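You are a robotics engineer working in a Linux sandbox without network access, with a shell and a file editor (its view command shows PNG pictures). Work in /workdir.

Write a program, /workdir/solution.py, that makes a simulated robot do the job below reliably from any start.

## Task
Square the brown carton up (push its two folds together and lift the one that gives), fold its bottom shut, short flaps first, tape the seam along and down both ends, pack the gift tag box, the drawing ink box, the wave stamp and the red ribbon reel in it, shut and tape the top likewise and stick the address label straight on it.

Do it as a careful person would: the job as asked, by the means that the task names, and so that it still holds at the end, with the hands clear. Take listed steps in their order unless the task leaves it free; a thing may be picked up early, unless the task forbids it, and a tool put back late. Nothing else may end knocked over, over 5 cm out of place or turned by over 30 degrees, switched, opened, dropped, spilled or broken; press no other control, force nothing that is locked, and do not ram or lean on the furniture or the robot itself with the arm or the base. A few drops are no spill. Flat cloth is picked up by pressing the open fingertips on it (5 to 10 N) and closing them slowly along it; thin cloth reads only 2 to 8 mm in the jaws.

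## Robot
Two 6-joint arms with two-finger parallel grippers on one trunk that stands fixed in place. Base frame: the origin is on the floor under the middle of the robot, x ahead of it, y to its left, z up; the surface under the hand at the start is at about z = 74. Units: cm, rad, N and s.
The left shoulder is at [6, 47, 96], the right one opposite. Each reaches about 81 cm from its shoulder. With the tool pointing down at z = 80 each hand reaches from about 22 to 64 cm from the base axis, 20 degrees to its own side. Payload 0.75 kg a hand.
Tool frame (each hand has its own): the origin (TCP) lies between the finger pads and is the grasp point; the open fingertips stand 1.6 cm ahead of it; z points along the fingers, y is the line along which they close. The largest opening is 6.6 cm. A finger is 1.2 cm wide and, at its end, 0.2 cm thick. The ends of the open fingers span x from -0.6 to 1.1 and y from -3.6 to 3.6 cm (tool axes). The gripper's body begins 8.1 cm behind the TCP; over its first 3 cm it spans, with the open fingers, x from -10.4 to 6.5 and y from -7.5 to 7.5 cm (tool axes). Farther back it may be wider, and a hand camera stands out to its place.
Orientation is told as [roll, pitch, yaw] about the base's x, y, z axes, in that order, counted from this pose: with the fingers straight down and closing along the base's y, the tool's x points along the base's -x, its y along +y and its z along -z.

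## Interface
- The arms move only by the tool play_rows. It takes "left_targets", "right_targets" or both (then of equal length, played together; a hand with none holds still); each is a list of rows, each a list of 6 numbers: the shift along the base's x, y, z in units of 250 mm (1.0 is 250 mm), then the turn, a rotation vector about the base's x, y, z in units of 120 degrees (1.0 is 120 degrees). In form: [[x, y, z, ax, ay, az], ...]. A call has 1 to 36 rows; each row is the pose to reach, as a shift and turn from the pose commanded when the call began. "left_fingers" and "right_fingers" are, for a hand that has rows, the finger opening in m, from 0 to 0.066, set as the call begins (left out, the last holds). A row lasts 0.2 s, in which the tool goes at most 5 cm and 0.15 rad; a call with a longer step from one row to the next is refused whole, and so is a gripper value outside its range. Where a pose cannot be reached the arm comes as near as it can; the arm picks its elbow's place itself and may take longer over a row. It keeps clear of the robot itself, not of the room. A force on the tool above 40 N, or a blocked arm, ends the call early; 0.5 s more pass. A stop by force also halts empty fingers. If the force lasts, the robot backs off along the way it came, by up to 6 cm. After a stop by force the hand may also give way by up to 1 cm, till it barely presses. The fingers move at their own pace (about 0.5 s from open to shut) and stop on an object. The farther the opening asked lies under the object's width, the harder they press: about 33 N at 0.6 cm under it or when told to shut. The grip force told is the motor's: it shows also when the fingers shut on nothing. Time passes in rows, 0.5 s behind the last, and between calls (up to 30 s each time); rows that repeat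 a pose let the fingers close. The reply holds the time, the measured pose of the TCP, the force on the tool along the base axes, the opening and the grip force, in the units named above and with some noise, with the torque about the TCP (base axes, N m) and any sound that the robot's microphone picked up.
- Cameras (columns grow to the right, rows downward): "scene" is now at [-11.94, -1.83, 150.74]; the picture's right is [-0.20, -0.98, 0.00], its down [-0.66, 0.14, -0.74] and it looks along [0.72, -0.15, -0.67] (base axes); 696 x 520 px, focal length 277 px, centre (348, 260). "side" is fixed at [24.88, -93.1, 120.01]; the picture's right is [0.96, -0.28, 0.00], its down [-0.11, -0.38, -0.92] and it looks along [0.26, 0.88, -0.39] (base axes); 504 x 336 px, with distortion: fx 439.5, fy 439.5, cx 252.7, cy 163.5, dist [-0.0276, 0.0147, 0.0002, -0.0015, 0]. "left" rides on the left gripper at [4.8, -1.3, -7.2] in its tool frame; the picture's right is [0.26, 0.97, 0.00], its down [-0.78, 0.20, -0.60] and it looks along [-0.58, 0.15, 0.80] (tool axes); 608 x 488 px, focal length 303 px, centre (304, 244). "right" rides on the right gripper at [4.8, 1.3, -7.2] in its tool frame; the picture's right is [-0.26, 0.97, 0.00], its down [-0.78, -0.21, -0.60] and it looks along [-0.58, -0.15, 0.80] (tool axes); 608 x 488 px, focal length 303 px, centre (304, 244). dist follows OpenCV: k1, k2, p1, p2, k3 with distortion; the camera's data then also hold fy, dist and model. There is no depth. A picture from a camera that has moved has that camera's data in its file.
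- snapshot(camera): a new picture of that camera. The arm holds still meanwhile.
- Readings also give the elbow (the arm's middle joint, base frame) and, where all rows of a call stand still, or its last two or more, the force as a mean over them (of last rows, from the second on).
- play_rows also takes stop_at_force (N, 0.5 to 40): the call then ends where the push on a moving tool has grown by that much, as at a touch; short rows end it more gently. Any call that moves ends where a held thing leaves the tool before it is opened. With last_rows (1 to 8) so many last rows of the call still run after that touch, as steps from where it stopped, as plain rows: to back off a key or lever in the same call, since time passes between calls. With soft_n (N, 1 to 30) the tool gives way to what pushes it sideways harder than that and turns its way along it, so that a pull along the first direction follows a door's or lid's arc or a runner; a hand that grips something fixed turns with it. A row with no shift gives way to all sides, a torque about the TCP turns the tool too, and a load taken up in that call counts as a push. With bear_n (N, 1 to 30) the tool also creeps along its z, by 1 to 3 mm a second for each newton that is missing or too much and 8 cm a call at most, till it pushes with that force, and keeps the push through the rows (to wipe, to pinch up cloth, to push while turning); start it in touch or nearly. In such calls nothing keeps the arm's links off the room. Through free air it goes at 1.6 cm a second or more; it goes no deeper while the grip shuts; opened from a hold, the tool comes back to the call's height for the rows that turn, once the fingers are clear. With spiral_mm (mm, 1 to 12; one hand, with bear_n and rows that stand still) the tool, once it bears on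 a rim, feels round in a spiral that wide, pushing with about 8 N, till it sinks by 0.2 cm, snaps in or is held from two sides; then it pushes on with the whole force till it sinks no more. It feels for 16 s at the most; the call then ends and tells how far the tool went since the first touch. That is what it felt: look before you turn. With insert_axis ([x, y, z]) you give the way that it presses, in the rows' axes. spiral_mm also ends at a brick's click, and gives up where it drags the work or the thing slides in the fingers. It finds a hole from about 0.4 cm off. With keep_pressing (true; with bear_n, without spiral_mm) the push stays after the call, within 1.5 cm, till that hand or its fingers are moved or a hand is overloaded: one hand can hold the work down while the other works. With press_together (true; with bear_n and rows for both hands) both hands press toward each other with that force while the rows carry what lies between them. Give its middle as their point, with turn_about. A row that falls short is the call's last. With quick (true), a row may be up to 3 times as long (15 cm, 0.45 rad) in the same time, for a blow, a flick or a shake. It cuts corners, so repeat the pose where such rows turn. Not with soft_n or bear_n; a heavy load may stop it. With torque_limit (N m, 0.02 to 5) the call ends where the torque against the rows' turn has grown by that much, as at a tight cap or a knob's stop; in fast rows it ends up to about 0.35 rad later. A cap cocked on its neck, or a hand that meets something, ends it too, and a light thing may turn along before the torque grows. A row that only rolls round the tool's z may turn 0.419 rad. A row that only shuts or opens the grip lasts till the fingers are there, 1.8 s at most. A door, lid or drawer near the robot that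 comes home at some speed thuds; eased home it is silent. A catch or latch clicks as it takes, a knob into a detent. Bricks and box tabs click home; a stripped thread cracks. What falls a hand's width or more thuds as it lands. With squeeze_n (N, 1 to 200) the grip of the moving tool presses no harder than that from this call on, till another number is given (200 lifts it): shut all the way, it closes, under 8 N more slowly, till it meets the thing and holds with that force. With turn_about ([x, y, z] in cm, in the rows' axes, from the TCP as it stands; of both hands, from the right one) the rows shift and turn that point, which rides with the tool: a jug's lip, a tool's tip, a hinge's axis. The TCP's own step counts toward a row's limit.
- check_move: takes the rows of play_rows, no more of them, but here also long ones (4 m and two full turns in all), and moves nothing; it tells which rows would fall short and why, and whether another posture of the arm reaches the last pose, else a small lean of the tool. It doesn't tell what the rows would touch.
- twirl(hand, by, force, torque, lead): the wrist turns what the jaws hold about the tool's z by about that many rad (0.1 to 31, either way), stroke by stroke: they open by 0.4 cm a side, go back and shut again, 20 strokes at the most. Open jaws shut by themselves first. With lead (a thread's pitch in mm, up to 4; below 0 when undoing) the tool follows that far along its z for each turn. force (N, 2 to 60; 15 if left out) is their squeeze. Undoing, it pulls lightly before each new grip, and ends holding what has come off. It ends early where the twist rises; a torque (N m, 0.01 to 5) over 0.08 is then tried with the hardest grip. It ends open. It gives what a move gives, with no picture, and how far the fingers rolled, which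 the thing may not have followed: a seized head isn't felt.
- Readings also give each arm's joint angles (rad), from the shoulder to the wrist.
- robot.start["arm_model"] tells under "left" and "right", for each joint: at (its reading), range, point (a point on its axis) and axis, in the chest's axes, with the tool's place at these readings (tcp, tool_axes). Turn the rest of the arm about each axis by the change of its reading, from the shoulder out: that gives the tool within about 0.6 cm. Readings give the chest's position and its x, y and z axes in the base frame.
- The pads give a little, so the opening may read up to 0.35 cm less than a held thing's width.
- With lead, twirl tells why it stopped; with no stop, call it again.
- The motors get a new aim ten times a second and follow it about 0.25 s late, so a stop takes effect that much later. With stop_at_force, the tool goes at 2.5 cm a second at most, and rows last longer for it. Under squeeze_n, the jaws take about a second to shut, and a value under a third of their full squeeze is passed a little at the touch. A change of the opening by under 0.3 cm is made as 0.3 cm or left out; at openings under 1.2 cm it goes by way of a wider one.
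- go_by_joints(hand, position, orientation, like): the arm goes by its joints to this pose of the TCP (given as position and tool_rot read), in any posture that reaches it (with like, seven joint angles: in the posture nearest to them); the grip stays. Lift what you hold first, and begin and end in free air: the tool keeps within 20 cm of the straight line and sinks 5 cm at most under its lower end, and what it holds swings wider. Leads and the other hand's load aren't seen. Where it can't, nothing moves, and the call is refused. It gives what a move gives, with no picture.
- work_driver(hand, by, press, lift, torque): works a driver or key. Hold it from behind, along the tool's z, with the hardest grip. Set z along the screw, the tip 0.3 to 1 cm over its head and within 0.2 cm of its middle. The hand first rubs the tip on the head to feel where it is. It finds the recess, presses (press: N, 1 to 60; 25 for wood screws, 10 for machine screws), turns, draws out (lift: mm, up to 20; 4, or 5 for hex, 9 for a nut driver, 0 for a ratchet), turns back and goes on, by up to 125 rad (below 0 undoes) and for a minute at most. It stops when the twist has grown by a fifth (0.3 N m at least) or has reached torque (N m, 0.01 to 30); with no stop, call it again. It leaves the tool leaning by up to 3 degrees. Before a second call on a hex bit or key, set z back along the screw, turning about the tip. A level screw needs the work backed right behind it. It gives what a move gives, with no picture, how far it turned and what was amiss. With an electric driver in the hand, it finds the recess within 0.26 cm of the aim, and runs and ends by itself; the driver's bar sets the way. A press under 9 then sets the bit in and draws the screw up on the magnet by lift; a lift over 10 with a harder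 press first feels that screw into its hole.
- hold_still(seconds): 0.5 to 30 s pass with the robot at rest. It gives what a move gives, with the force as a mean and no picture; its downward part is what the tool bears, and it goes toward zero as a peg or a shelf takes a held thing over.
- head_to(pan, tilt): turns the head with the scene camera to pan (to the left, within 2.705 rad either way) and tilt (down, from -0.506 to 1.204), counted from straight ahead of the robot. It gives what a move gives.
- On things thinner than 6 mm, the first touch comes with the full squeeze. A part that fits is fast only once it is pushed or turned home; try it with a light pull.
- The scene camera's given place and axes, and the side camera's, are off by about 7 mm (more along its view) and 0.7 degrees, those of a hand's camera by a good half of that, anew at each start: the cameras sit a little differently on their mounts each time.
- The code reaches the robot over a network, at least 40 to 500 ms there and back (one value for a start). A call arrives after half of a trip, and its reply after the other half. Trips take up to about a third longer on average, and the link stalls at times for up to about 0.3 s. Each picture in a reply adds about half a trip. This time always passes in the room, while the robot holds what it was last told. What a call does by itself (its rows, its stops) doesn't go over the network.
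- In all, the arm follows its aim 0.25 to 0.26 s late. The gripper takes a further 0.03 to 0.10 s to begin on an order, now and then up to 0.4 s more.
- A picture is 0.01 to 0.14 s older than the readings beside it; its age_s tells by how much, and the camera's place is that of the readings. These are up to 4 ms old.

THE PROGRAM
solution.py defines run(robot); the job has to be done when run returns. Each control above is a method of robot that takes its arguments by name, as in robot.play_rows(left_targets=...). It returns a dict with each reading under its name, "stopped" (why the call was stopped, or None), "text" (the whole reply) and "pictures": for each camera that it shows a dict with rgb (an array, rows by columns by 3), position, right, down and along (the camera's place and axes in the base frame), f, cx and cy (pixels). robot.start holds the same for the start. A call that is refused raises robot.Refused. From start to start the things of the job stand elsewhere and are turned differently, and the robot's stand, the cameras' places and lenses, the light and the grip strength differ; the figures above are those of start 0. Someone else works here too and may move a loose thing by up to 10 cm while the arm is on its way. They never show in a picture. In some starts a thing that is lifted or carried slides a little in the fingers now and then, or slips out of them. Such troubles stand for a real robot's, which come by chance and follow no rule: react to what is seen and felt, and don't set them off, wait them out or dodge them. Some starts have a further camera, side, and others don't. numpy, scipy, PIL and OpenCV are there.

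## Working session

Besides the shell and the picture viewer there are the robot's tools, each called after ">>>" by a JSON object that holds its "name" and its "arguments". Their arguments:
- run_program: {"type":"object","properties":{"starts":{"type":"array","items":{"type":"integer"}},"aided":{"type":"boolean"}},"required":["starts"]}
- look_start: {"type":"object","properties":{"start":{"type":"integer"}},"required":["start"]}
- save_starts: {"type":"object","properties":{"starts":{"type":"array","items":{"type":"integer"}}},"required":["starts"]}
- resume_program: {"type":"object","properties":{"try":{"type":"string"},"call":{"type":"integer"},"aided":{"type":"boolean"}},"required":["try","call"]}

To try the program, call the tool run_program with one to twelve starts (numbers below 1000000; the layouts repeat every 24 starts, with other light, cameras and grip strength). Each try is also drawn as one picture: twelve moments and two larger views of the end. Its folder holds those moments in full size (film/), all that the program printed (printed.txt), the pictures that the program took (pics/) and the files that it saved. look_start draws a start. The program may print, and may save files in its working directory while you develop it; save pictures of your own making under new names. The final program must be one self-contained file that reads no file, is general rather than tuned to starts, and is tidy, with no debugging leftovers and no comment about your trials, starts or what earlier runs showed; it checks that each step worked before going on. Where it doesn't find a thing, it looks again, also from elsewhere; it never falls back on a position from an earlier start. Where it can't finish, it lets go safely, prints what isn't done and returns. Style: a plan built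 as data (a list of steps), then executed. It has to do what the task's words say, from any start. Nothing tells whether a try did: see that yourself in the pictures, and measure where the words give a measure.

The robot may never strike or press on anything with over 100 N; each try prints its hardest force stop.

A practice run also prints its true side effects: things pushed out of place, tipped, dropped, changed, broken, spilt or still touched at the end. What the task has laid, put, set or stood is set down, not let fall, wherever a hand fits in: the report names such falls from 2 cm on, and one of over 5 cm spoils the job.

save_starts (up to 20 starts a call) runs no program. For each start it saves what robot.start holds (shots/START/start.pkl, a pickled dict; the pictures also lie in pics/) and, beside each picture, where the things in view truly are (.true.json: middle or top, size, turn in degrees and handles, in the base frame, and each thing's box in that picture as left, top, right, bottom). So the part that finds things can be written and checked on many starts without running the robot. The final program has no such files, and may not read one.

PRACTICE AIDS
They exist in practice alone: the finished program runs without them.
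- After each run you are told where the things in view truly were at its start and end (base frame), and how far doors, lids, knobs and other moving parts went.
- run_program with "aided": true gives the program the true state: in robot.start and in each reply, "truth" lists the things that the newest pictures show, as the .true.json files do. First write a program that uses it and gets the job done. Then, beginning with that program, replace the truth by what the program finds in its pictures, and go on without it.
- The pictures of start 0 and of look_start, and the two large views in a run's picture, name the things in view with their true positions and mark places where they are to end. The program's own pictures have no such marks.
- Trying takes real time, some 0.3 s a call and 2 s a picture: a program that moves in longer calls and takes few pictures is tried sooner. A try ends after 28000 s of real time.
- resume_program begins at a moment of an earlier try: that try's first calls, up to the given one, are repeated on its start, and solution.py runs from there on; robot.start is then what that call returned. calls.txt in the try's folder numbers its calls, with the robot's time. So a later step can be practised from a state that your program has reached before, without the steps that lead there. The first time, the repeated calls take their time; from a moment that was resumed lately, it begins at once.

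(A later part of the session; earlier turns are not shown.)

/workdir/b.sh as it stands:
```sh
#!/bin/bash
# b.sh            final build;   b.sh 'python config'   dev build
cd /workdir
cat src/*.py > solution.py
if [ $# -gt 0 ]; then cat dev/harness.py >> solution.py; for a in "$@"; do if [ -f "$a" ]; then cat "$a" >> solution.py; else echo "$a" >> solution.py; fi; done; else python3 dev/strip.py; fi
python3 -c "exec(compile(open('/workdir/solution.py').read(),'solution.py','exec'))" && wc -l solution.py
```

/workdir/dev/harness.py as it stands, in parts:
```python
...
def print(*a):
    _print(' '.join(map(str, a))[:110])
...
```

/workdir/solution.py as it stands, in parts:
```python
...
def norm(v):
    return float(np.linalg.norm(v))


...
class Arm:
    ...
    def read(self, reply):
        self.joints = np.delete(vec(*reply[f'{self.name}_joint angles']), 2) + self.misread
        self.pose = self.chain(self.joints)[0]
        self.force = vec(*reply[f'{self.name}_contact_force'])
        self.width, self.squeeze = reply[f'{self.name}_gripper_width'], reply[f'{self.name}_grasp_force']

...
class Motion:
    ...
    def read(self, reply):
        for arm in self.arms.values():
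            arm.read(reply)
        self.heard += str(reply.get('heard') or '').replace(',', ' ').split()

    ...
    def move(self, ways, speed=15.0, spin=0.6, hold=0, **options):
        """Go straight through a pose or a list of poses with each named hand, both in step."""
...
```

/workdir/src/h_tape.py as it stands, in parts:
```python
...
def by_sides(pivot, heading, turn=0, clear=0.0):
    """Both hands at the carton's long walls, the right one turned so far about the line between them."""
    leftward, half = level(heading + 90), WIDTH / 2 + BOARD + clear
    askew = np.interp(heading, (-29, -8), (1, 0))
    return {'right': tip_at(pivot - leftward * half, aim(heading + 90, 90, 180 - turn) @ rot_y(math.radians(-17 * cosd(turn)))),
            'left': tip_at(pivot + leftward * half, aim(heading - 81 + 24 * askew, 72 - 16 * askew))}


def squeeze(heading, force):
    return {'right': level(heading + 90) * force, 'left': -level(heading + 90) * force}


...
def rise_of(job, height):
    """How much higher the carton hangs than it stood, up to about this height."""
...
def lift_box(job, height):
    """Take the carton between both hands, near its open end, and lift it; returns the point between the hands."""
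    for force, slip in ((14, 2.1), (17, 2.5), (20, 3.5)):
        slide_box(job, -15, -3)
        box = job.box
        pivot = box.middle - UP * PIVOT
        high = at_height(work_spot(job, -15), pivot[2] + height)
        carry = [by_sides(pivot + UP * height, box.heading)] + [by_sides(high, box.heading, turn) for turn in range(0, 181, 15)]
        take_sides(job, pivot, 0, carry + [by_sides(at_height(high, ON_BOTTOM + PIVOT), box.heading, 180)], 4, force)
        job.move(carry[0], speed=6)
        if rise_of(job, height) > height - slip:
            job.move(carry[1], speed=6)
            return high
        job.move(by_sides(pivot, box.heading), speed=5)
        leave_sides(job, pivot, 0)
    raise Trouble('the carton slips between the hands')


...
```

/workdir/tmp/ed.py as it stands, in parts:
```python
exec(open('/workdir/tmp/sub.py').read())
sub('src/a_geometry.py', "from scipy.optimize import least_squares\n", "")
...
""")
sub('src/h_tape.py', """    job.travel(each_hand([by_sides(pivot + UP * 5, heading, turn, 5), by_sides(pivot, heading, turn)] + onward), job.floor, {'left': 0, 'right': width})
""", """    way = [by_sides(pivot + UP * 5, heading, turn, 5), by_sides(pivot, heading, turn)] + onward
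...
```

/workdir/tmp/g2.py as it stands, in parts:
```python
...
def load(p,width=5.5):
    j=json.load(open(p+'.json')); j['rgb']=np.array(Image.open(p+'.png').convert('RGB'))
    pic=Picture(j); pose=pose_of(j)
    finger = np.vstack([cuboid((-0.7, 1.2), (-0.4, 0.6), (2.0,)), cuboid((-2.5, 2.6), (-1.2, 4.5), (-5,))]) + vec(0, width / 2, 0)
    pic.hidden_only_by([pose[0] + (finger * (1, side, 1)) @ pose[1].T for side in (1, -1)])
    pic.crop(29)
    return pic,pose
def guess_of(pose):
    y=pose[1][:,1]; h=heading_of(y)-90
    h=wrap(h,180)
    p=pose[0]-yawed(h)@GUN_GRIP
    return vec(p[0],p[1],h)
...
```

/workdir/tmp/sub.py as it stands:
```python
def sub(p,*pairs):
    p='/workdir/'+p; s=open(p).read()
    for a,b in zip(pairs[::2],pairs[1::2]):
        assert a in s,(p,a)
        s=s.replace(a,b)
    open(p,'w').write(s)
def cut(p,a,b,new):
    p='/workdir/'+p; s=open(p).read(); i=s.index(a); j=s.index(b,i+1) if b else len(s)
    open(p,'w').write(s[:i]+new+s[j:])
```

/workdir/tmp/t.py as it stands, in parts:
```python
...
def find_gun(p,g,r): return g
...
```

View /workdir/tmp/v.png

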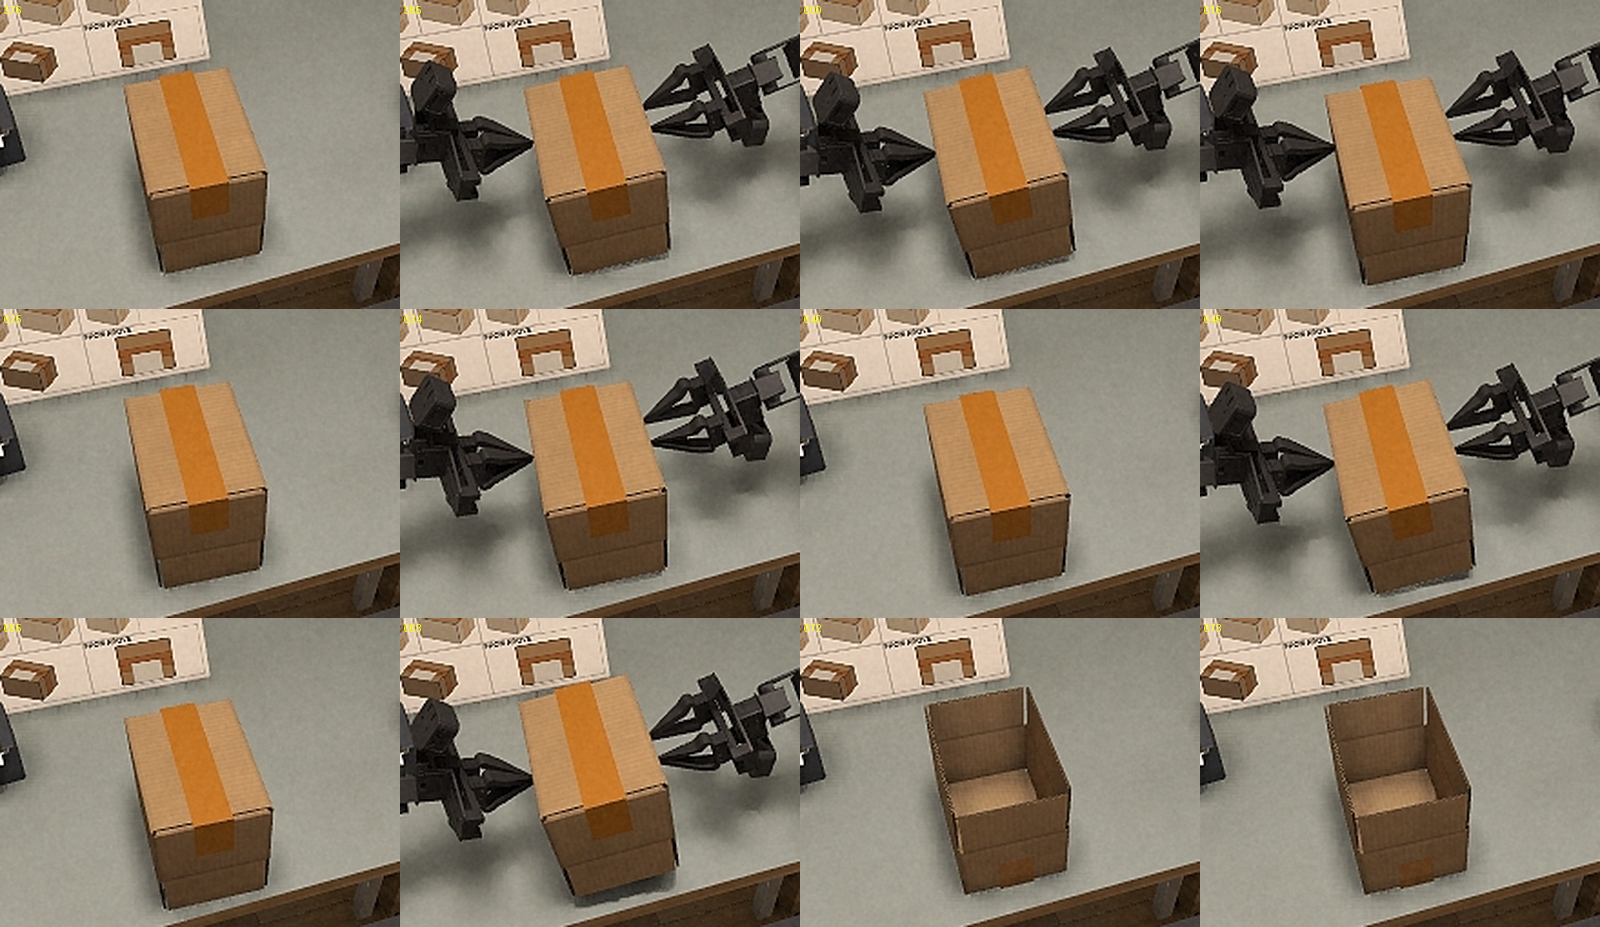

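```bash
cd /workdir; python3 - <<'E'
exec(open('/workdir/tmp/sub.py').read())
sub('src/h_tape.py','''        if rise_of(job, height) > height - slip:
            job.move(carry[1], speed=6)
            return high
        job.move(by_sides(pivot, box.heading), speed=5)
''','''        rise = rise_of(job, height)
        if rise > height - slip:
            job.move(carry[1], speed=6)
            return high
        job.move(by_sides(pivot, box.heading), speed=5, push=squeeze(box.heading, force if rise > 1 else 5))
''')
E
./b.sh; python3 dev/lint.py; python3 tmp/t.py 2>&1 | tail -3; python3 - <<'E'
import sys; sys.path.insert(0,'/workdir/tmp')
import os; os.chdir('/workdir')
from g2 import *
bad=0
ps=pickle.load(open('tmp/gunpics.pkl','rb'))
for p in [p for p in ps if '096_' in p or '095_' in p]:
    pic,pose=load(p); g=guess_of(pose); f=find_gun(pic,g,12)
    if f is None or norm(f[:2]-g[:2])>3 or abs(f[2]-g[2])>6: print(p,None if f is None else (f-g).round(1))
print('checked')
E
cp -r src dev/old/src_097; cp solution.py dev/old/final_097.py
```

```text
2621 solution.py
longest line 150 over 150: 0
    FEEDER turn the carton over 0.9 ('left', [46.0, -3.0, 85.0])
    FEEDER slide the carton away from the label feeder 0.9 ('left', [48.0, 1.0, 84.0])
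ok 934.9999999999995 4 494
runs/095_start139/pics/045_right None
runs/096_start1003/pics/049_right None
runs/096_start1007/pics/044_right None
runs/096_start1007/pics/442_right None
runs/096_start1009/pics/385_right None
runs/096_start1009/pics/389_right None
runs/096_start1010/pics/043_right None
checked
```

>>> {"name": "run_program", "arguments": {"starts": [1012,1013,1014,1015,1016,1017,1018,1019,1020,1021,1022,1023]}}

```text
start 1012: the program ran to its end; ended at 1414 s after 1011 calls; force stops 0; side effects: none; picture: runs/097_start1012/film.png
truly, at the start (base frame, cm): gift tag box middle [40.0, 2.3, 75.5], turned 150.0 degrees; brown carton inside top [51.1, -16.5, 81.3], turned -88.0 degrees; drawing ink box middle [37.2, 14.1, 76.7], turned 36.0 degrees; wave stamp middle [53.4, 4.0, 75.3], turned 48.0 degrees; red ribbon reel middle [50.7, 15.7, 75.2], turned -139.0 degrees; address label middle [64.0, 9.8, 81.5], turned -87.0 degrees; brown carton back bottom flap middle [47.5, -30.6, 75.1], turned to 0.0 degrees (shut 90.0, open 0.0); brown carton right bottom flap middle [48.0, -33.6, 74.4], turned to -0.0 degrees (shut 90.0, open 0.0); brown carton front bottom flap middle [47.0, -16.7, 74.2], turned to 0.0 degrees (shut 90.0, open 0.0); brown carton back wall middle [56.1, -30.3, 75.1], turned to 178.0 degrees (shut 90.0, open 0.0); brown carton left bottom flap middle [47.2, -13.6, 74.8], turned to 0.0 degrees (shut 90.0, open 0.0); brown carton left wall middle [55.5, -13.3, 74.8], turned to 2.0 degrees (shut 90.0, open 0.0); blue tape gun middle [51.2, -47.8, 76.9], turned 17.0 degrees; brown carton back top flap middle [64.7, -30.0, 75.1], turned to 0.0 degrees (shut 90.0, open 0.0); brown carton front top flap middle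 [64.2, -16.0, 74.2], turned to 0.0 degrees (shut 90.0, open 0.0); brown carton left top flap middle [63.7, -13.0, 74.8], turned to 0.0 degrees (shut 90.0, open 0.0)
truly, at the end (base frame, cm): brown carton middle [45.9, -10.0, 79.2], turned -30.0 degrees; gift tag box middle [36.0, -13.8, 76.2], turned -122.0 degrees; brown carton inside top [42.3, -16.2, 74.8], turned -30.0 degrees; drawing ink box middle [44.2, -13.1, 77.1], turned 58.0 degrees; wave stamp middle [46.1, -21.4, 76.1], turned -121.0 degrees; red ribbon reel middle [40.8, -18.7, 75.5], turned 86.0 degrees; address label middle [44.1, -14.1, 84.5], turned -120.0 degrees; blue tape gun middle [51.1, -48.1, 76.9], turned 16.0 degrees; brown carton back wall middle [38.8, -22.5, 79.2], turned to 90.7 degrees (shut 90.0, open 0.0); brown carton back top flap middle [40.6, -19.4, 84.3], turned to 89.9 degrees (shut 90.0, open 0.0); brown carton right top flap middle [48.1, -19.6, 83.9], turned to 90.0 degrees (shut 90.0, open 0.0); brown carton right wall middle [51.2, -21.3, 79.2], turned to 89.3 degrees (shut 90.0, open 0.0); brown carton left top flap middle [36.6, -12.9, 83.9], turned to 90.0 degrees (shut 90.0, open 0.0); brown carton back bottom flap middle [40.6, -19.4, 74.2], turned to 90.0 degrees (shut 90.0, open 0.0); brown carton front top flap middle [44.1, -13.1, 84.3], turned to 90.3 degrees (shut 90.0, open 0.0); brown carton left wall middle [33.5, -11.2, 79.2], turned to 89.3 degrees (shut 90.0, open 0.0)
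truly, parts that move: brown carton back bottom flap turns from 90 (shut) to 0 (open) degrees: 0 at the start, -1.4 to 90.5 on the way, 90 at the end; brown carton right bottom flap turns from 90 (shut) to 0 (open) degrees: -0 at the start, -0 to 153.7 on the way, 89.7 at the end; brown carton front bottom flap turns from 90 (shut) to 0 (open) degrees: 0 at the start, 0 to 90.4 on the way, 90 at the end; brown carton back wall turns from 90 (shut) to 0 (open) degrees: 178 at the start, 45 to 178 on the way, 90.7 at the end; brown carton left bottom flap turns from 90 (shut) to 0 (open) degrees: 0 at the start, 0 to 155.1 on the way, 89.7 at the end; brown carton left wall turns from 90 (shut) to 0 (open) degrees: 2 at the start, 2 to 135 on the way, 89.3 at the end; brown carton back top flap turns from 90 (shut) to 0 (open) degrees: 0 at the start, -65.5 to 90.4 on the way, 89.9 at the end; brown carton front top flap turns from 90 (shut) to 0 (open) degrees: 0 at the start, -65.8 to 90.4 on the way, 90.3 at the end
All steps are done.

start 1013: the program ran to its end; ended at 1458 s after 1057 calls; force stops 0; side effects: none; picture: runs/097_start1013/film.png
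truly, at the start (base frame, cm): gift tag box middle [40.3, 1.5, 75.5], turned 177.0 degrees; brown carton inside top [48.5, -14.0, 81.3], turned -90.0 degrees; drawing ink box middle [41.3, 17.5, 76.7], turned 27.0 degrees; wave stamp middle [52.2, 1.8, 75.3], turned -128.0 degrees; red ribbon reel middle [53.4, 12.2, 75.2], turned 11.0 degrees; address label middle [65.5, 9.0, 81.5], turned -90.0 degrees; brown carton back bottom flap middle [44.4, -28.0, 75.1], turned to 0.0 degrees (shut 90.0, open 0.0); brown carton right bottom flap middle [44.8, -31.0, 74.4], turned to -0.0 degrees (shut 90.0, open 0.0); brown carton back wall middle [53.0, -28.0, 75.1], turned to 178.0 degrees (shut 90.0, open 0.0); brown carton front bottom flap middle [44.4, -14.0, 74.2], turned to 0.0 degrees (shut 90.0, open 0.0); brown carton right wall middle [53.0, -31.0, 74.4], turned to 2.0 degrees (shut 90.0, open 0.0); brown carton left bottom flap middle [44.8, -11.0, 74.8], turned to 0.0 degrees (shut 90.0, open 0.0); brown carton left wall middle [53.0, -11.0, 74.8], turned to 2.0 degrees (shut 90.0, open 0.0); brown carton back top flap middle [61.6, -28.0, 75.1], turned to 0.0 degrees (shut 90.0, open 0.0); brown carton right top flap middle [61.2, -31.0, 74.4], turned to -0.0 degrees (shut 90.0, open 0.0); brown carton front top flap middle [61.6, -14.0, 74.2], turned to 0.0 degrees (shut 90.0, open 0.0)
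truly, at the end (base frame, cm): brown carton middle [47.0, -9.4, 79.2], turned -29.0 degrees; gift tag box middle [36.9, -13.2, 76.2], turned 60.0 degrees; brown carton inside top [43.5, -15.7, 74.8], turned -29.0 degrees; drawing ink box middle [45.3, -12.2, 77.1], turned 59.0 degrees; wave stamp middle [47.3, -20.8, 76.1], turned 57.0 degrees; red ribbon reel middle [42.0, -17.9, 75.7], turned 146.0 degrees; address label middle [45.0, -13.5, 84.5], turned -119.0 degrees; blue tape gun middle [56.4, -49.5, 76.9], turned 10.0 degrees; brown carton back top flap middle [42.0, -19.0, 84.3], turned to 89.9 degrees (shut 90.0, open 0.0); brown carton back wall middle [40.3, -22.1, 79.2], turned to 91.2 degrees (shut 90.0, open 0.0); brown carton right top flap middle [49.4, -19.0, 83.9], turned to 90.0 degrees (shut 90.0, open 0.0); brown carton right wall middle [52.6, -20.6, 79.2], turned to 88.8 degrees (shut 90.0, open 0.0); brown carton left top flap middle [37.9, -12.5, 83.9], turned to 90.0 degrees (shut 90.0, open 0.0); brown carton back bottom flap middle [42.0, -19.0, 74.2], turned to 90.0 degrees (shut 90.0, open 0.0); brown carton front top flap middle [45.3, -12.5, 84.3], turned to 90.3 degrees (shut 90.0, open 0.0); brown carton left wall middle [34.7, -10.8, 79.2], turned to 88.8 degrees (shut 90.0, open 0.0)
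truly, parts that move: brown carton back bottom flap turns from 90 (shut) to 0 (open) degrees: 0 at the start, -1.4 to 90.5 on the way, 90 at the end; brown carton right bottom flap turns from 90 (shut) to 0 (open) degrees: -0 at the start, -0 to 154.8 on the way, 89.7 at the end; brown carton back wall turns from 90 (shut) to 0 (open) degrees: 178 at the start, 45 to 178 on the way, 91.2 at the end; brown carton front bottom flap turns from 90 (shut) to 0 (open) degrees: 0 at the start, 0 to 90.4 on the way, 90 at the end; brown carton right wall turns from 90 (shut) to 0 (open) degrees: 2 at the start, 2 to 135 on the way, 88.8 at the end; brown carton left bottom flap turns from 90 (shut) to 0 (open) degrees: 0 at the start, 0 to 156.6 on the way, 89.7 at the end; brown carton left wall turns from 90 (shut) to 0 (open) degrees: 2 at the start, 2 to 135 on the way, 88.8 at the end; brown carton back top flap turns from 90 (shut) to 0 (open) degrees: 0 at the start, -60.2 to 90.4 on the way, 89.9 at the end
Trouble in "move the near goods aside": stopped in row 2 (right hand): the held thing left the tool; the commanded pose is now the measured one
All steps are done.

start 1014: the program ran to its end; ended at 1552 s after 982 calls; force stops 0; side effects: none; picture: runs/097_start1014/film.png
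truly, at the start (base frame, cm): brown carton middle [46.8, -15.9, 74.2], turned -95.0 degrees; gift tag box middle [40.8, 2.2, 75.5], turned -110.0 degrees; brown carton inside top [42.3, -15.5, 81.3], turned -95.0 degrees; drawing ink box middle [40.2, 15.6, 76.7], turned -73.0 degrees; wave stamp middle [52.3, 5.2, 75.3], turned 59.0 degrees; red ribbon reel middle [48.2, 15.3, 75.2], turned -74.0 degrees; address label middle [64.0, 10.6, 81.5], turned -106.0 degrees; brown carton back bottom flap middle [36.9, -29.0, 75.1], turned to 0.0 degrees (shut 90.0, open 0.0); brown carton front bottom flap middle [38.2, -15.1, 74.2], turned to 0.0 degrees (shut 90.0, open 0.0); brown carton left bottom flap middle [38.8, -12.1, 74.8], turned to 0.0 degrees (shut 90.0, open 0.0); brown carton right bottom flap middle [37.0, -32.1, 74.4], turned to -0.0 degrees (shut 90.0, open 0.0); brown carton back wall middle [45.5, -29.8, 75.1], turned to 178.0 degrees (shut 90.0, open 0.0); brown carton left wall middle [47.0, -12.9, 74.8], turned to 2.0 degrees (shut 90.0, open 0.0); brown carton right wall middle [45.2, -32.9, 74.4], turned to 2.0 degrees (shut 90.0, open 0.0); brown carton back top flap middle [54.1, -30.6, 75.1], turned to 0.0 degrees (shut 90.0, open 0.0); brown carton left top flap middle [55.2, -13.7, 74.8], turned to 0.0 degrees (shut 90.0, open 0.0)
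truly, at the end (base frame, cm): brown carton middle [46.5, -9.9, 79.2], turned -29.0 degrees; gift tag box middle [36.4, -13.5, 76.2], turned 64.0 degrees; brown carton inside top [43.0, -16.1, 74.8], turned -29.0 degrees; drawing ink box middle [44.8, -12.4, 77.1], turned -29.0 degrees; wave stamp middle [47.0, -21.1, 76.1], turned -119.0 degrees; red ribbon reel middle [41.5, -18.3, 75.5], turned 33.0 degrees; address label middle [44.7, -13.8, 84.5], turned -119.0 degrees; blue tape gun middle [55.0, -50.1, 76.9], turned 31.0 degrees; brown carton back wall middle [39.7, -22.5, 79.2], turned to 90.5 degrees (shut 90.0, open 0.0); brown carton back top flap middle [41.4, -19.4, 84.3], turned to 89.9 degrees (shut 90.0, open 0.0); brown carton right top flap middle [48.9, -19.4, 83.9], turned to 90.0 degrees (shut 90.0, open 0.0); brown carton right wall middle [52.0, -21.1, 79.2], turned to 89.5 degrees (shut 90.0, open 0.0); brown carton left top flap middle [37.3, -13.0, 83.9], turned to 90.0 degrees (shut 90.0, open 0.0); brown carton back bottom flap middle [41.4, -19.4, 74.2], turned to 90.0 degrees (shut 90.0, open 0.0); brown carton front top flap middle [44.8, -13.0, 84.3], turned to 90.3 degrees (shut 90.0, open 0.0)
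truly, parts that move: brown carton back bottom flap turns from 90 (shut) to 0 (open) degrees: 0 at the start, -1.4 to 90.4 on the way, 90 at the end; brown carton front bottom flap turns from 90 (shut) to 0 (open) degrees: 0 at the start, -2.1 to 90.4 on the way, 90 at the end; brown carton left bottom flap turns from 90 (shut) to 0 (open) degrees: 0 at the start, 0 to 147.8 on the way, 89.7 at the end; brown carton right bottom flap turns from 90 (shut) to 0 (open) degrees: -0 at the start, -0 to 154.5 on the way, 89.7 at the end; brown carton back wall turns from 90 (shut) to 0 (open) degrees: 178 at the start, 45 to 178 on the way, 90.5 at the end; brown carton left wall turns from 90 (shut) to 0 (open) degrees: 2 at the start, 2 to 135 on the way, 89.5 at the end; brown carton right wall turns from 90 (shut) to 0 (open) degrees: 2 at the start, 2 to 135 on the way, 89.5 at the end; brown carton back top flap turns from 90 (shut) to 0 (open) degrees: 0 at the start, -68.9 to 90.4 on the way, 89.9 at the end
All steps are done.

start 1015: the program ran to its end; ended at 1362 s after 963 calls; force stops 0; side effects: none; picture: runs/097_start1015/film.png
truly, at the start (base frame, cm): brown carton middle [48.0, -14.0, 74.2], turned -90.0 degrees; gift tag box middle [39.5, 2.1, 75.5], turned -118.0 degrees; brown carton inside top [43.5, -14.0, 81.3], turned -90.0 degrees; drawing ink box middle [33.8, 16.5, 76.7], turned 167.0 degrees; wave stamp middle [50.3, 2.7, 75.3], turned 9.0 degrees; red ribbon reel middle [52.0, 18.0, 75.2], turned 92.0 degrees; address label middle [60.5, 9.0, 81.5], turned -90.0 degrees; brown carton front bottom flap middle [39.4, -14.0, 74.2], turned to 0.0 degrees (shut 90.0, open 0.0); brown carton left bottom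 flap middle [39.8, -11.0, 74.8], turned to 0.0 degrees (shut 90.0, open 0.0); brown carton back bottom flap middle [39.4, -28.0, 75.1], turned to 0.0 degrees (shut 90.0, open 0.0); brown carton left wall middle [48.0, -11.0, 74.8], turned to 2.0 degrees (shut 90.0, open 0.0); brown carton back wall middle [48.0, -28.0, 75.1], turned to 178.0 degrees (shut 90.0, open 0.0); brown carton left top flap middle [56.2, -11.0, 74.8], turned to 0.0 degrees (shut 90.0, open 0.0); brown carton front top flap middle [56.6, -14.0, 74.2], turned to 0.0 degrees (shut 90.0, open 0.0); brown carton back top flap middle [56.6, -28.0, 75.1], turned to 0.0 degrees (shut 90.0, open 0.0); label feeder middle [63.1, 9.0, 77.7], turned -90.0 degrees
truly, at the end (base frame, cm): brown carton middle [46.1, -9.8, 79.2], turned -30.0 degrees; gift tag box middle [36.9, -13.4, 76.2], turned 59.0 degrees; brown carton inside top [42.5, -16.0, 74.8], turned -30.0 degrees; drawing ink box middle [44.9, -12.4, 77.1], turned 150.0 degrees; wave stamp middle [46.2, -20.9, 76.1], turned -120.0 degrees; red ribbon reel middle [41.1, -18.8, 75.5], turned -102.0 degrees; address label middle [44.2, -14.1, 84.5], turned -118.0 degrees; blue tape gun middle [51.4, -49.8, 76.9], turned 10.0 degrees; brown carton back top flap middle [41.1, -19.4, 84.3], turned to 89.9 degrees (shut 90.0, open 0.0); brown carton back wall middle [39.3, -22.4, 79.2], turned to 92.0 degrees (shut 90.0, open 0.0); brown carton right top flap middle [48.4, -19.5, 83.9], turned to 90.0 degrees (shut 90.0, open 0.0); brown carton right wall middle [51.5, -21.2, 79.2], turned to 88.0 degrees (shut 90.0, open 0.0); brown carton left top flap middle [37.1, -12.7, 83.9], turned to 90.0 degrees (shut 90.0, open 0.0); brown carton back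 bottom flap middle [41.1, -19.4, 74.2], turned to 90.0 degrees (shut 90.0, open 0.0); brown carton front top flap middle [44.3, -12.9, 84.3], turned to 90.3 degrees (shut 90.0, open 0.0)
truly, parts that move: brown carton front bottom flap turns from 90 (shut) to 0 (open) degrees: 0 at the start, 0 to 90.4 on the way, 90 at the end; brown carton left bottom flap turns from 90 (shut) to 0 (open) degrees: 0 at the start, 0 to 152.8 on the way, 89.7 at the end; brown carton back bottom flap turns from 90 (shut) to 0 (open) degrees: 0 at the start, -1.4 to 90.4 on the way, 90 at the end; brown carton left wall turns from 90 (shut) to 0 (open) degrees: 2 at the start, 2 to 135 on the way, 87.9 at the end; brown carton back wall turns from 90 (shut) to 0 (open) degrees: 178 at the start, 45 to 178 on the way, 92 at the end; brown carton left top flap turns from 90 (shut) to 0 (open) degrees: 0 at the start, 0 to 149.7 on the way, 90 at the end; brown carton front top flap turns from 90 (shut) to 0 (open) degrees: 0 at the start, -67.8 to 90.4 on the way, 90.3 at the end; brown carton back top flap turns from 90 (shut) to 0 (open) degrees: 0 at the start, -64.5 to 90.4 on the way, 89.9 at the end
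All steps are done.

start 1016: the program ran to its end; ended at 1718 s after 959 calls; force stops 0; side effects: none; picture: runs/097_start1016/film.png
truly, at the start (base frame, cm): brown carton middle [44.3, -17.6, 74.2], turned -93.0 degrees; gift tag box middle [36.8, 7.1, 75.5], turned -90.0 degrees; brown carton inside top [39.9, -17.4, 81.3], turned -93.0 degrees; drawing ink box middle [41.1, 17.4, 76.7], turned -172.0 degrees; wave stamp middle [48.8, -1.2, 75.3], turned 28.0 degrees; red ribbon reel middle [50.9, 6.6, 75.2], turned -94.0 degrees; address label middle [60.3, 13.6, 81.5], turned -90.0 degrees; brown carton back bottom flap middle [34.9, -31.1, 75.1], turned to 0.0 degrees (shut 90.0, open 0.0); brown carton back wall middle [43.6, -31.6, 75.1], turned to 178.0 degrees (shut 90.0, open 0.0); brown carton front bottom flap middle [35.7, -17.1, 74.2], turned to 0.0 degrees (shut 90.0, open 0.0); brown carton back top flap middle [52.2, -32.0, 75.1], turned to 0.0 degrees (shut 90.0, open 0.0); brown carton left bottom flap middle [36.2, -14.2, 74.8], turned to 0.0 degrees (shut 90.0, open 0.0); brown carton left wall middle [44.5, -14.6, 74.8], turned to 2.0 degrees (shut 90.0, open 0.0); brown carton front top flap middle [52.9, -18.1, 74.2], turned to 0.0 degrees (shut 90.0, open 0.0); brown carton left top flap middle [52.7, -15.0, 74.8], turned to 0.0 degrees (shut 90.0, open 0.0); label feeder middle [62.9, 13.6, 77.7], turned -90.0 degrees
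truly, at the end (base frame, cm): brown carton middle [46.1, -10.0, 79.2], turned -30.0 degrees; gift tag box middle [36.4, -13.4, 76.2], turned 58.0 degrees; brown carton inside top [42.5, -16.2, 74.8], turned -30.0 degrees; drawing ink box middle [44.5, -12.5, 77.1], turned -119.0 degrees; wave stamp middle [45.8, -21.4, 76.1], turned -121.0 degrees; red ribbon reel middle [40.9, -18.6, 75.5], turned 106.0 degrees; address label middle [44.0, -14.0, 84.5], turned -120.0 degrees; blue tape gun middle [51.2, -52.2, 76.9], turned 7.0 degrees; brown carton back wall middle [39.3, -22.7, 79.2], turned to 91.7 degrees (shut 90.0, open 0.0); brown carton back top flap middle [41.1, -19.6, 84.3], turned to 89.9 degrees (shut 90.0, open 0.0); brown carton right top flap middle [48.4, -19.8, 83.9], turned to 91.0 degrees (shut 90.0, open 0.0); brown carton right wall middle [51.5, -21.5, 79.2], turned to 88.3 degrees (shut 90.0, open 0.0); label feeder middle [62.9, 13.6, 77.7], turned -90.0 degrees; brown carton left top flap middle [37.0, -12.9, 83.9], turned to 90.0 degrees (shut 90.0, open 0.0); brown carton back bottom flap middle [41.1, -19.6, 74.2], turned to 90.0 degrees (shut 90.0, open 0.0); brown carton front top flap middle [44.3, -13.1, 84.3], turned to 90.3 degrees (shut 90.0, open 0.0)
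truly, parts that move: brown carton back bottom flap turns from 90 (shut) to 0 (open) degrees: 0 at the start, -1.4 to 90.4 on the way, 90 at the end; brown carton back wall turns from 90 (shut) to 0 (open) degrees: 178 at the start, 45 to 178 on the way, 91.7 at the end; brown carton front bottom flap turns from 90 (shut) to 0 (open) degrees: 0 at the start, -0.1 to 90.4 on the way, 90 at the end; brown carton back top flap turns from 90 (shut) to 0 (open) degrees: 0 at the start, -65.2 to 90.4 on the way, 89.9 at the end; brown carton left bottom flap turns from 90 (shut) to 0 (open) degrees: 0 at the start, 0 to 151 on the way, 89.7 at the end; brown carton left wall turns from 90 (shut) to 0 (open) degrees: 2 at the start, 2 to 135 on the way, 88.3 at the end; brown carton front top flap turns from 90 (shut) to 0 (open) degrees: 0 at the start, -68.1 to 90.4 on the way, 90.3 at the end; brown carton left top flap turns from 90 (shut) to 0 (open) degrees: 0 at the start, 0 to 149.9 on the way, 90 at the end
Trouble in "move the tape gun aside": stopped in row 3 (right hand): the held thing left the tool; the commanded pose is now the measured one
All steps are done.

start 1017: the program ran to its end; ended at 1587 s after 944 calls; force stops 0; side effects: none; picture: runs/097_start1017/film.png
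truly, at the start (base frame, cm): brown carton middle [48.0, -14.0, 74.2], turned -90.0 degrees; gift tag box middle [38.0, 5.5, 75.5], turned -86.0 degrees; brown carton inside top [43.5, -14.0, 81.3], turned -90.0 degrees; drawing ink box middle [36.0, 16.8, 76.7], turned -38.0 degrees; wave stamp middle [50.5, 2.0, 75.3], turned 99.0 degrees; red ribbon reel middle [48.4, 10.6, 75.2], turned 56.0 degrees; address label middle [60.5, 9.0, 81.5], turned -90.0 degrees; brown carton left bottom flap middle [39.8, -11.0, 74.8], turned to 0.0 degrees (shut 90.0, open 0.0); brown carton front bottom flap middle [39.4, -14.0, 74.2], turned to 0.0 degrees (shut 90.0, open 0.0); brown carton back bottom flap middle [39.4, -28.0, 75.1], turned to 0.0 degrees (shut 90.0, open 0.0); brown carton left wall middle [48.0, -11.0, 74.8], turned to 2.0 degrees (shut 90.0, open 0.0); brown carton right bottom flap middle [39.8, -31.0, 74.4], turned to -0.0 degrees (shut 90.0, open 0.0); brown carton back wall middle [48.0, -28.0, 75.1], turned to 178.0 degrees (shut 90.0, open 0.0); brown carton right wall middle [48.0, -31.0, 74.4], turned to 2.0 degrees (shut 90.0, open 0.0); brown carton left top flap middle [56.2, -11.0, 74.8], turned to 0.0 degrees (shut 90.0, open 0.0); brown carton front top flap middle [56.6, -14.0, 74.2], turned to 0.0 degrees (shut 90.0, open 0.0)
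truly, at the end (base frame, cm): brown carton middle [46.1, -10.1, 79.2], turned -30.0 degrees; gift tag box middle [36.4, -13.9, 76.2], turned 61.0 degrees; brown carton inside top [42.5, -16.3, 74.8], turned -30.0 degrees; drawing ink box middle [44.5, -12.9, 77.1], turned -30.0 degrees; wave stamp middle [46.4, -21.3, 76.1], turned -123.0 degrees; red ribbon reel middle [41.3, -18.9, 75.5], turned -167.0 degrees; address label middle [44.0, -14.5, 84.5], turned -117.0 degrees; blue tape gun middle [51.8, -49.6, 76.9], turned 9.0 degrees; brown carton back top flap middle [41.2, -19.7, 84.3], turned to 89.9 degrees (shut 90.0, open 0.0); brown carton back wall middle [39.4, -22.8, 79.2], turned to 92.5 degrees (shut 90.0, open 0.0); brown carton right top flap middle [48.4, -19.8, 83.9], turned to 90.0 degrees (shut 90.0, open 0.0); brown carton right wall middle [51.6, -21.5, 79.2], turned to 87.5 degrees (shut 90.0, open 0.0); brown carton left top flap middle [37.1, -13.0, 83.9], turned to 90.0 degrees (shut 90.0, open 0.0); brown carton back bottom flap middle [41.2, -19.7, 74.2], turned to 90.0 degrees (shut 90.0, open 0.0); brown carton front top flap middle [44.3, -13.1, 84.3], turned to 90.3 degrees (shut 90.0, open 0.0); brown carton left wall middle [33.9, -11.3, 79.2], turned to 87.5 degrees (shut 90.0, open 0.0)
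truly, parts that move: brown carton left bottom flap turns from 90 (shut) to 0 (open) degrees: 0 at the start, 0 to 152.5 on the way, 89.7 at the end; brown carton front bottom flap turns from 90 (shut) to 0 (open) degrees: 0 at the start, 0 to 90.4 on the way, 90 at the end; brown carton back bottom flap turns from 90 (shut) to 0 (open) degrees: 0 at the start, -1.4 to 90.4 on the way, 90 at the end; brown carton left wall turns from 90 (shut) to 0 (open) degrees: 2 at the start, 2 to 135 on the way, 87.5 at the end; brown carton right bottom flap turns from 90 (shut) to 0 (open) degrees: -0 at the start, -0 to 154 on the way, 89.7 at the end; brown carton back wall turns from 90 (shut) to 0 (open) degrees: 178 at the start, 45 to 178 on the way, 92.5 at the end; brown carton right wall turns from 90 (shut) to 0 (open) degrees: 2 at the start, 2 to 135 on the way, 87.5 at the end; brown carton left top flap turns from 90 (shut) to 0 (open) degrees: 0 at the start, 0 to 149.8 on the way, 90 at the end
All steps are done.

start 1018: the program ran to its end; ended at 1498 s after 1025 calls; force stops 0; side effects: none; picture: runs/097_start1018/film.png
truly, at the start (base frame, cm): gift tag box middle [35.0, 7.8, 75.5], turned 63.0 degrees; brown carton inside top [40.8, -11.6, 81.3], turned -98.0 degrees; drawing ink box middle [44.0, 5.8, 76.7], turned 105.0 degrees; wave stamp middle [52.2, 9.1, 75.3], turned -107.0 degrees; red ribbon reel middle [44.5, 16.5, 75.2], turned 88.0 degrees; address label middle [62.5, 11.3, 81.5], turned -108.0 degrees; brown carton back bottom flap middle [34.7, -24.9, 75.1], turned to 0.0 degrees (shut 90.0, open 0.0); brown carton back wall middle [43.2, -26.1, 75.1], turned to 178.0 degrees (shut 90.0, open 0.0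); brown carton right bottom flap middle [34.7, -27.9, 74.4], turned to -0.0 degrees (shut 90.0, open 0.0); brown carton front bottom flap middle [36.6, -11.0, 74.2], turned to 0.0 degrees (shut 90.0, open 0.0); brown carton left bottom flap middle [37.4, -8.1, 74.8], turned to 0.0 degrees (shut 90.0, open 0.0); brown carton right wall middle [42.8, -29.1, 74.4], turned to 2.0 degrees (shut 90.0, open 0.0); brown carton left wall middle [45.6, -9.2, 74.8], turned to 2.0 degrees (shut 90.0, open 0.0); brown carton back top flap middle [51.8, -27.3, 75.1], turned to 0.0 degrees (shut 90.0, open 0.0); brown carton right top flap middle [51.0, -30.2, 74.4], turned to -0.0 degrees (shut 90.0, open 0.0); brown carton front top flap middle [53.7, -13.4, 74.2], turned to 0.0 degrees (shut 90.0, open 0.0)
truly, at the end (base frame, cm): brown carton middle [46.4, -9.2, 79.2], turned -29.0 degrees; gift tag box middle [36.4, -12.9, 76.2], turned -120.0 degrees; brown carton inside top [42.9, -15.4, 74.8], turned -29.0 degrees; drawing ink box middle [44.1, -12.4, 77.1], turned 152.0 degrees; wave stamp middle [46.2, -20.3, 76.1], turned 61.0 degrees; red ribbon reel middle [41.0, -18.4, 75.5], turned -149.0 degrees; address label middle [44.8, -13.1, 84.5], turned -119.0 degrees; blue tape gun middle [52.5, -50.7, 76.9], turned 17.0 degrees; brown carton back wall middle [39.6, -21.9, 79.2], turned to 91.4 degrees (shut 90.0, open 0.0); brown carton back top flap middle [41.4, -18.8, 84.3], turned to 89.9 degrees (shut 90.0, open 0.0); brown carton right top flap middle [48.7, -18.8, 83.9], turned to 90.0 degrees (shut 90.0, open 0.0); brown carton right wall middle [51.9, -20.5, 79.2], turned to 88.6 degrees (shut 90.0, open 0.0); brown carton left top flap middle [37.3, -12.3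, 83.9], turned to 90.0 degrees (shut 90.0, open 0.0); brown carton back bottom flap middle [41.4, -18.8, 74.2], turned to 90.0 degrees (shut 90.0, open 0.0); brown carton left wall middle [34.1, -10.6, 79.2], turned to 88.6 degrees (shut 90.0, open 0.0); brown carton front top flap middle [44.6, -12.3, 84.3], turned to 90.3 degrees (shut 90.0, open 0.0)
truly, parts that move: brown carton back bottom flap turns from 90 (shut) to 0 (open) degrees: 0 at the start, -1.4 to 90.5 on the way, 90 at the end; brown carton back wall turns from 90 (shut) to 0 (open) degrees: 178 at the start, 45 to 178 on the way, 91.4 at the end; brown carton right bottom flap turns from 90 (shut) to 0 (open) degrees: -0 at the start, -0 to 152.7 on the way, 89.7 at the end; brown carton front bottom flap turns from 90 (shut) to 0 (open) degrees: 0 at the start, 0 to 90.4 on the way, 90 at the end; brown carton left bottom flap turns from 90 (shut) to 0 (open) degrees: 0 at the start, 0 to 153.2 on the way, 89.7 at the end; brown carton right wall turns from 90 (shut) to 0 (open) degrees: 2 at the start, 2 to 135 on the way, 88.6 at the end; brown carton left wall turns from 90 (shut) to 0 (open) degrees: 2 at the start, 2 to 135 on the way, 88.6 at the end; brown carton back top flap turns from 90 (shut) to 0 (open) degrees: 0 at the start, -65.7 to 90.4 on the way, 89.9 at the end
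All steps are done.

start 1019: the program ran to its end; ended at 1423 s after 1022 calls; force stops 0; side effects: none; picture: runs/097_start1019/film.png
truly, at the start (base frame, cm): brown carton middle [45.2, -12.1, 74.2], turned -89.0 degrees; gift tag box middle [38.0, 5.5, 75.5], turned -86.0 degrees; brown carton inside top [40.8, -12.2, 81.3], turned -89.0 degrees; drawing ink box middle [35.9, 14.9, 76.7], turned -153.0 degrees; wave stamp middle [48.6, 5.9, 75.3], turned 8.0 degrees; red ribbon reel middle [45.7, 13.6, 75.2], turned 172.0 degrees; address label middle [60.5, 9.0, 81.5], turned -90.0 degrees; brown carton left bottom flap middle [36.9, -9.2, 74.8], turned to 0.0 degrees (shut 90.0, open 0.0); brown carton front bottom flap middle [36.6, -12.2, 74.2], turned to 0.0 degrees (shut 90.0, open 0.0); brown carton left wall middle [45.2, -9.1, 74.8], turned to 2.0 degrees (shut 90.0, open 0.0); brown carton back bottom flap middle [36.8, -26.2, 75.1], turned to 0.0 degrees (shut 90.0, open 0.0); brown carton back wall middle [45.4, -26.1, 75.1], turned to 178.0 degrees (shut 90.0, open 0.0); brown carton left top flap middle [53.4, -9.0, 74.8], turned to 0.0 degrees (shut 90.0, open 0.0); brown carton front top flap middle [53.9, -12.0, 74.2], turned to 0.0 degrees (shut 90.0, open 0.0); brown carton back top flap middle [54.0, -26.0, 75.1], turned to 0.0 degrees (shut 90.0, open 0.0); label feeder middle [63.1, 9.0, 77.7], turned -90.0 degrees
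truly, at the end (base frame, cm): brown carton middle [45.5, -9.9, 79.2], turned -29.0 degrees; gift tag box middle [35.6, -14.0, 76.2], turned 61.0 degrees; brown carton inside top [42.1, -16.2, 74.8], turned -29.0 degrees; drawing ink box middle [43.9, -12.9, 77.1], turned -120.0 degrees; wave stamp middle [46.1, -21.2, 76.1], turned 60.0 degrees; red ribbon reel middle [40.5, -18.7, 75.5], turned -3.0 degrees; address label middle [43.6, -14.2, 84.5], turned -119.0 degrees; blue tape gun middle [52.2, -49.2, 76.9], turned 9.0 degrees; brown carton back wall middle [39.0, -22.7, 79.2], turned to 92.1 degrees (shut 90.0, open 0.0); brown carton back top flap middle [40.7, -19.6, 84.3], turned to 90.0 degrees (shut 90.0, open 0.0); brown carton right top flap middle [48.0, -19.6, 83.9], turned to 90.0 degrees (shut 90.0, open 0.0); brown carton right wall middle [51.2, -21.3, 79.2], turned to 87.9 degrees (shut 90.0, open 0.0); brown carton left top flap middle [36.5, -13.0, 83.9], turned to 90.0 degrees (shut 90.0, open 0.0); brown carton back bottom flap middle [40.7, -19.6, 74.2], turned to 90.0 degrees (shut 90.0, open 0.0); brown carton front top flap middle [43.8, -13.0, 84.3], turned to 90.3 degrees (shut 90.0, open 0.0); brown carton left wall middle [33.4, -11.4, 79.2], turned to 87.9 degrees (shut 90.0, open 0.0)
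truly, parts that move: brown carton left bottom flap turns from 90 (shut) to 0 (open) degrees: 0 at the start, 0 to 153.3 on the way, 89.7 at the end; brown carton front bottom flap turns from 90 (shut) to 0 (open) degrees: 0 at the start, -0.3 to 90.4 on the way, 90 at the end; brown carton left wall turns from 90 (shut) to 0 (open) degrees: 2 at the start, 2 to 135 on the way, 87.9 at the end; brown carton back bottom flap turns from 90 (shut) to 0 (open) degrees: 0 at the start, -1.4 to 90.4 on the way, 90 at the end; brown carton back wall turns from 90 (shut) to 0 (open) degrees: 178 at the start, 45 to 178 on the way, 92.1 at the end; brown carton left top flap turns from 90 (shut) to 0 (open) degrees: 0 at the start, 0 to 150 on the way, 90 at the end; brown carton front top flap turns from 90 (shut) to 0 (open) degrees: 0 at the start, -68.8 to 90.4 on the way, 90.3 at the end; brown carton back top flap turns from 90 (shut) to 0 (open) degrees: 0 at the start, -66.9 to 90.4 on the way, 90 at the end
All steps are done.

start 1020: the program ran to its end; ended at 1518 s after 1031 calls; force stops 0; side effects: none; picture: runs/097_start1020/film.png
truly, at the start (base frame, cm): brown carton middle [51.1, -13.1, 74.2], turned -98.0 degrees; gift tag box middle [33.9, 15.4, 75.5], turned 96.0 degrees; brown carton inside top [46.7, -12.4, 81.3], turned -98.0 degrees; drawing ink box middle [41.6, 10.5, 76.7], turned 5.0 degrees; wave stamp middle [51.7, 4.8, 75.3], turned -90.0 degrees; red ribbon reel middle [49.3, 17.2, 75.2], turned -8.0 degrees; address label middle [60.3, 10.1, 81.5], turned -84.0 degrees; brown carton back bottom flap middle [40.6, -25.7, 75.1], turned to 0.0 degrees (shut 90.0, open 0.0); brown carton right bottom flap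 middle [40.5, -28.7, 74.4], turned to -0.0 degrees (shut 90.0, open 0.0); brown carton front bottom flap middle [42.5, -11.8, 74.2], turned to 0.0 degrees (shut 90.0, open 0.0); brown carton left bottom flap middle [43.3, -8.9, 74.8], turned to 0.0 degrees (shut 90.0, open 0.0); brown carton back wall middle [49.1, -26.9, 75.1], turned to 178.0 degrees (shut 90.0, open 0.0); brown carton left wall middle [51.5, -10.1, 74.8], turned to 2.0 degrees (shut 90.0, open 0.0); brown carton back top flap middle [57.7, -28.1, 75.1], turned to 0.0 degrees (shut 90.0, open 0.0); brown carton front top flap middle [59.6, -14.3, 74.2], turned to 0.0 degrees (shut 90.0, open 0.0); brown carton left top flap middle [59.7, -11.2, 74.8], turned to 0.0 degrees (shut 90.0, open 0.0)
truly, at the end (base frame, cm): brown carton middle [45.4, -9.7, 79.2], turned -28.0 degrees; gift tag box middle [35.9, -14.2, 76.2], turned -118.0 degrees; brown carton inside top [42.1, -16.0, 74.8], turned -28.0 degrees; drawing ink box middle [43.7, -13.1, 77.1], turned -29.0 degrees; wave stamp middle [46.1, -21.2, 76.1], turned 63.0 degrees; red ribbon reel middle [40.6, -19.1, 75.5], turned 162.0 degrees; address label middle [43.2, -14.0, 84.5], turned -116.0 degrees; blue tape gun middle [53.8, -48.1, 76.9], turned 13.0 degrees; brown carton back top flap middle [40.8, -19.4, 84.3], turned to 89.9 degrees (shut 90.0, open 0.0); brown carton back wall middle [39.2, -22.6, 79.2], turned to 92.0 degrees (shut 90.0, open 0.0); brown carton right top flap middle [48.1, -19.3, 83.9], turned to 90.0 degrees (shut 90.0, open 0.0); brown carton right wall middle [51.3, -20.8, 79.2], turned to 88.0 degrees (shut 90.0, open 0.0); brown carton left top flap middle [36.5, -13.0, 83.9], turned to 90.0 degrees (shut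 90.0, open 0.0); brown carton back bottom flap middle [40.8, -19.4, 74.2], turned to 90.0 degrees (shut 90.0, open 0.0); brown carton front top flap middle [43.8, -12.8, 84.3], turned to 90.3 degrees (shut 90.0, open 0.0); label feeder middle [62.9, 10.4, 77.7], turned -84.0 degrees
truly, parts that move: brown carton back bottom flap turns from 90 (shut) to 0 (open) degrees: 0 at the start, -1.5 to 90.4 on the way, 90 at the end; brown carton right bottom flap turns from 90 (shut) to 0 (open) degrees: -0 at the start, -0 to 154.5 on the way, 89.7 at the end; brown carton front bottom flap turns from 90 (shut) to 0 (open) degrees: 0 at the start, 0 to 90.4 on the way, 90 at the end; brown carton left bottom flap turns from 90 (shut) to 0 (open) degrees: 0 at the start, 0 to 150.6 on the way, 89.7 at the end; brown carton back wall turns from 90 (shut) to 0 (open) degrees: 178 at the start, 45 to 178 on the way, 92 at the end; brown carton left wall turns from 90 (shut) to 0 (open) degrees: 2 at the start, 2 to 135 on the way, 88 at the end; brown carton back top flap turns from 90 (shut) to 0 (open) degrees: 0 at the start, -67 to 90.4 on the way, 89.9 at the end; brown carton front top flap turns from 90 (shut) to 0 (open) degrees: 0 at the start, -60.4 to 90.4 on the way, 90.3 at the end
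All steps are done.

start 1021: the program ran to its end; ended at 1426 s after 995 calls; force stops 0; side effects: none; picture: runs/097_start1021/film.png
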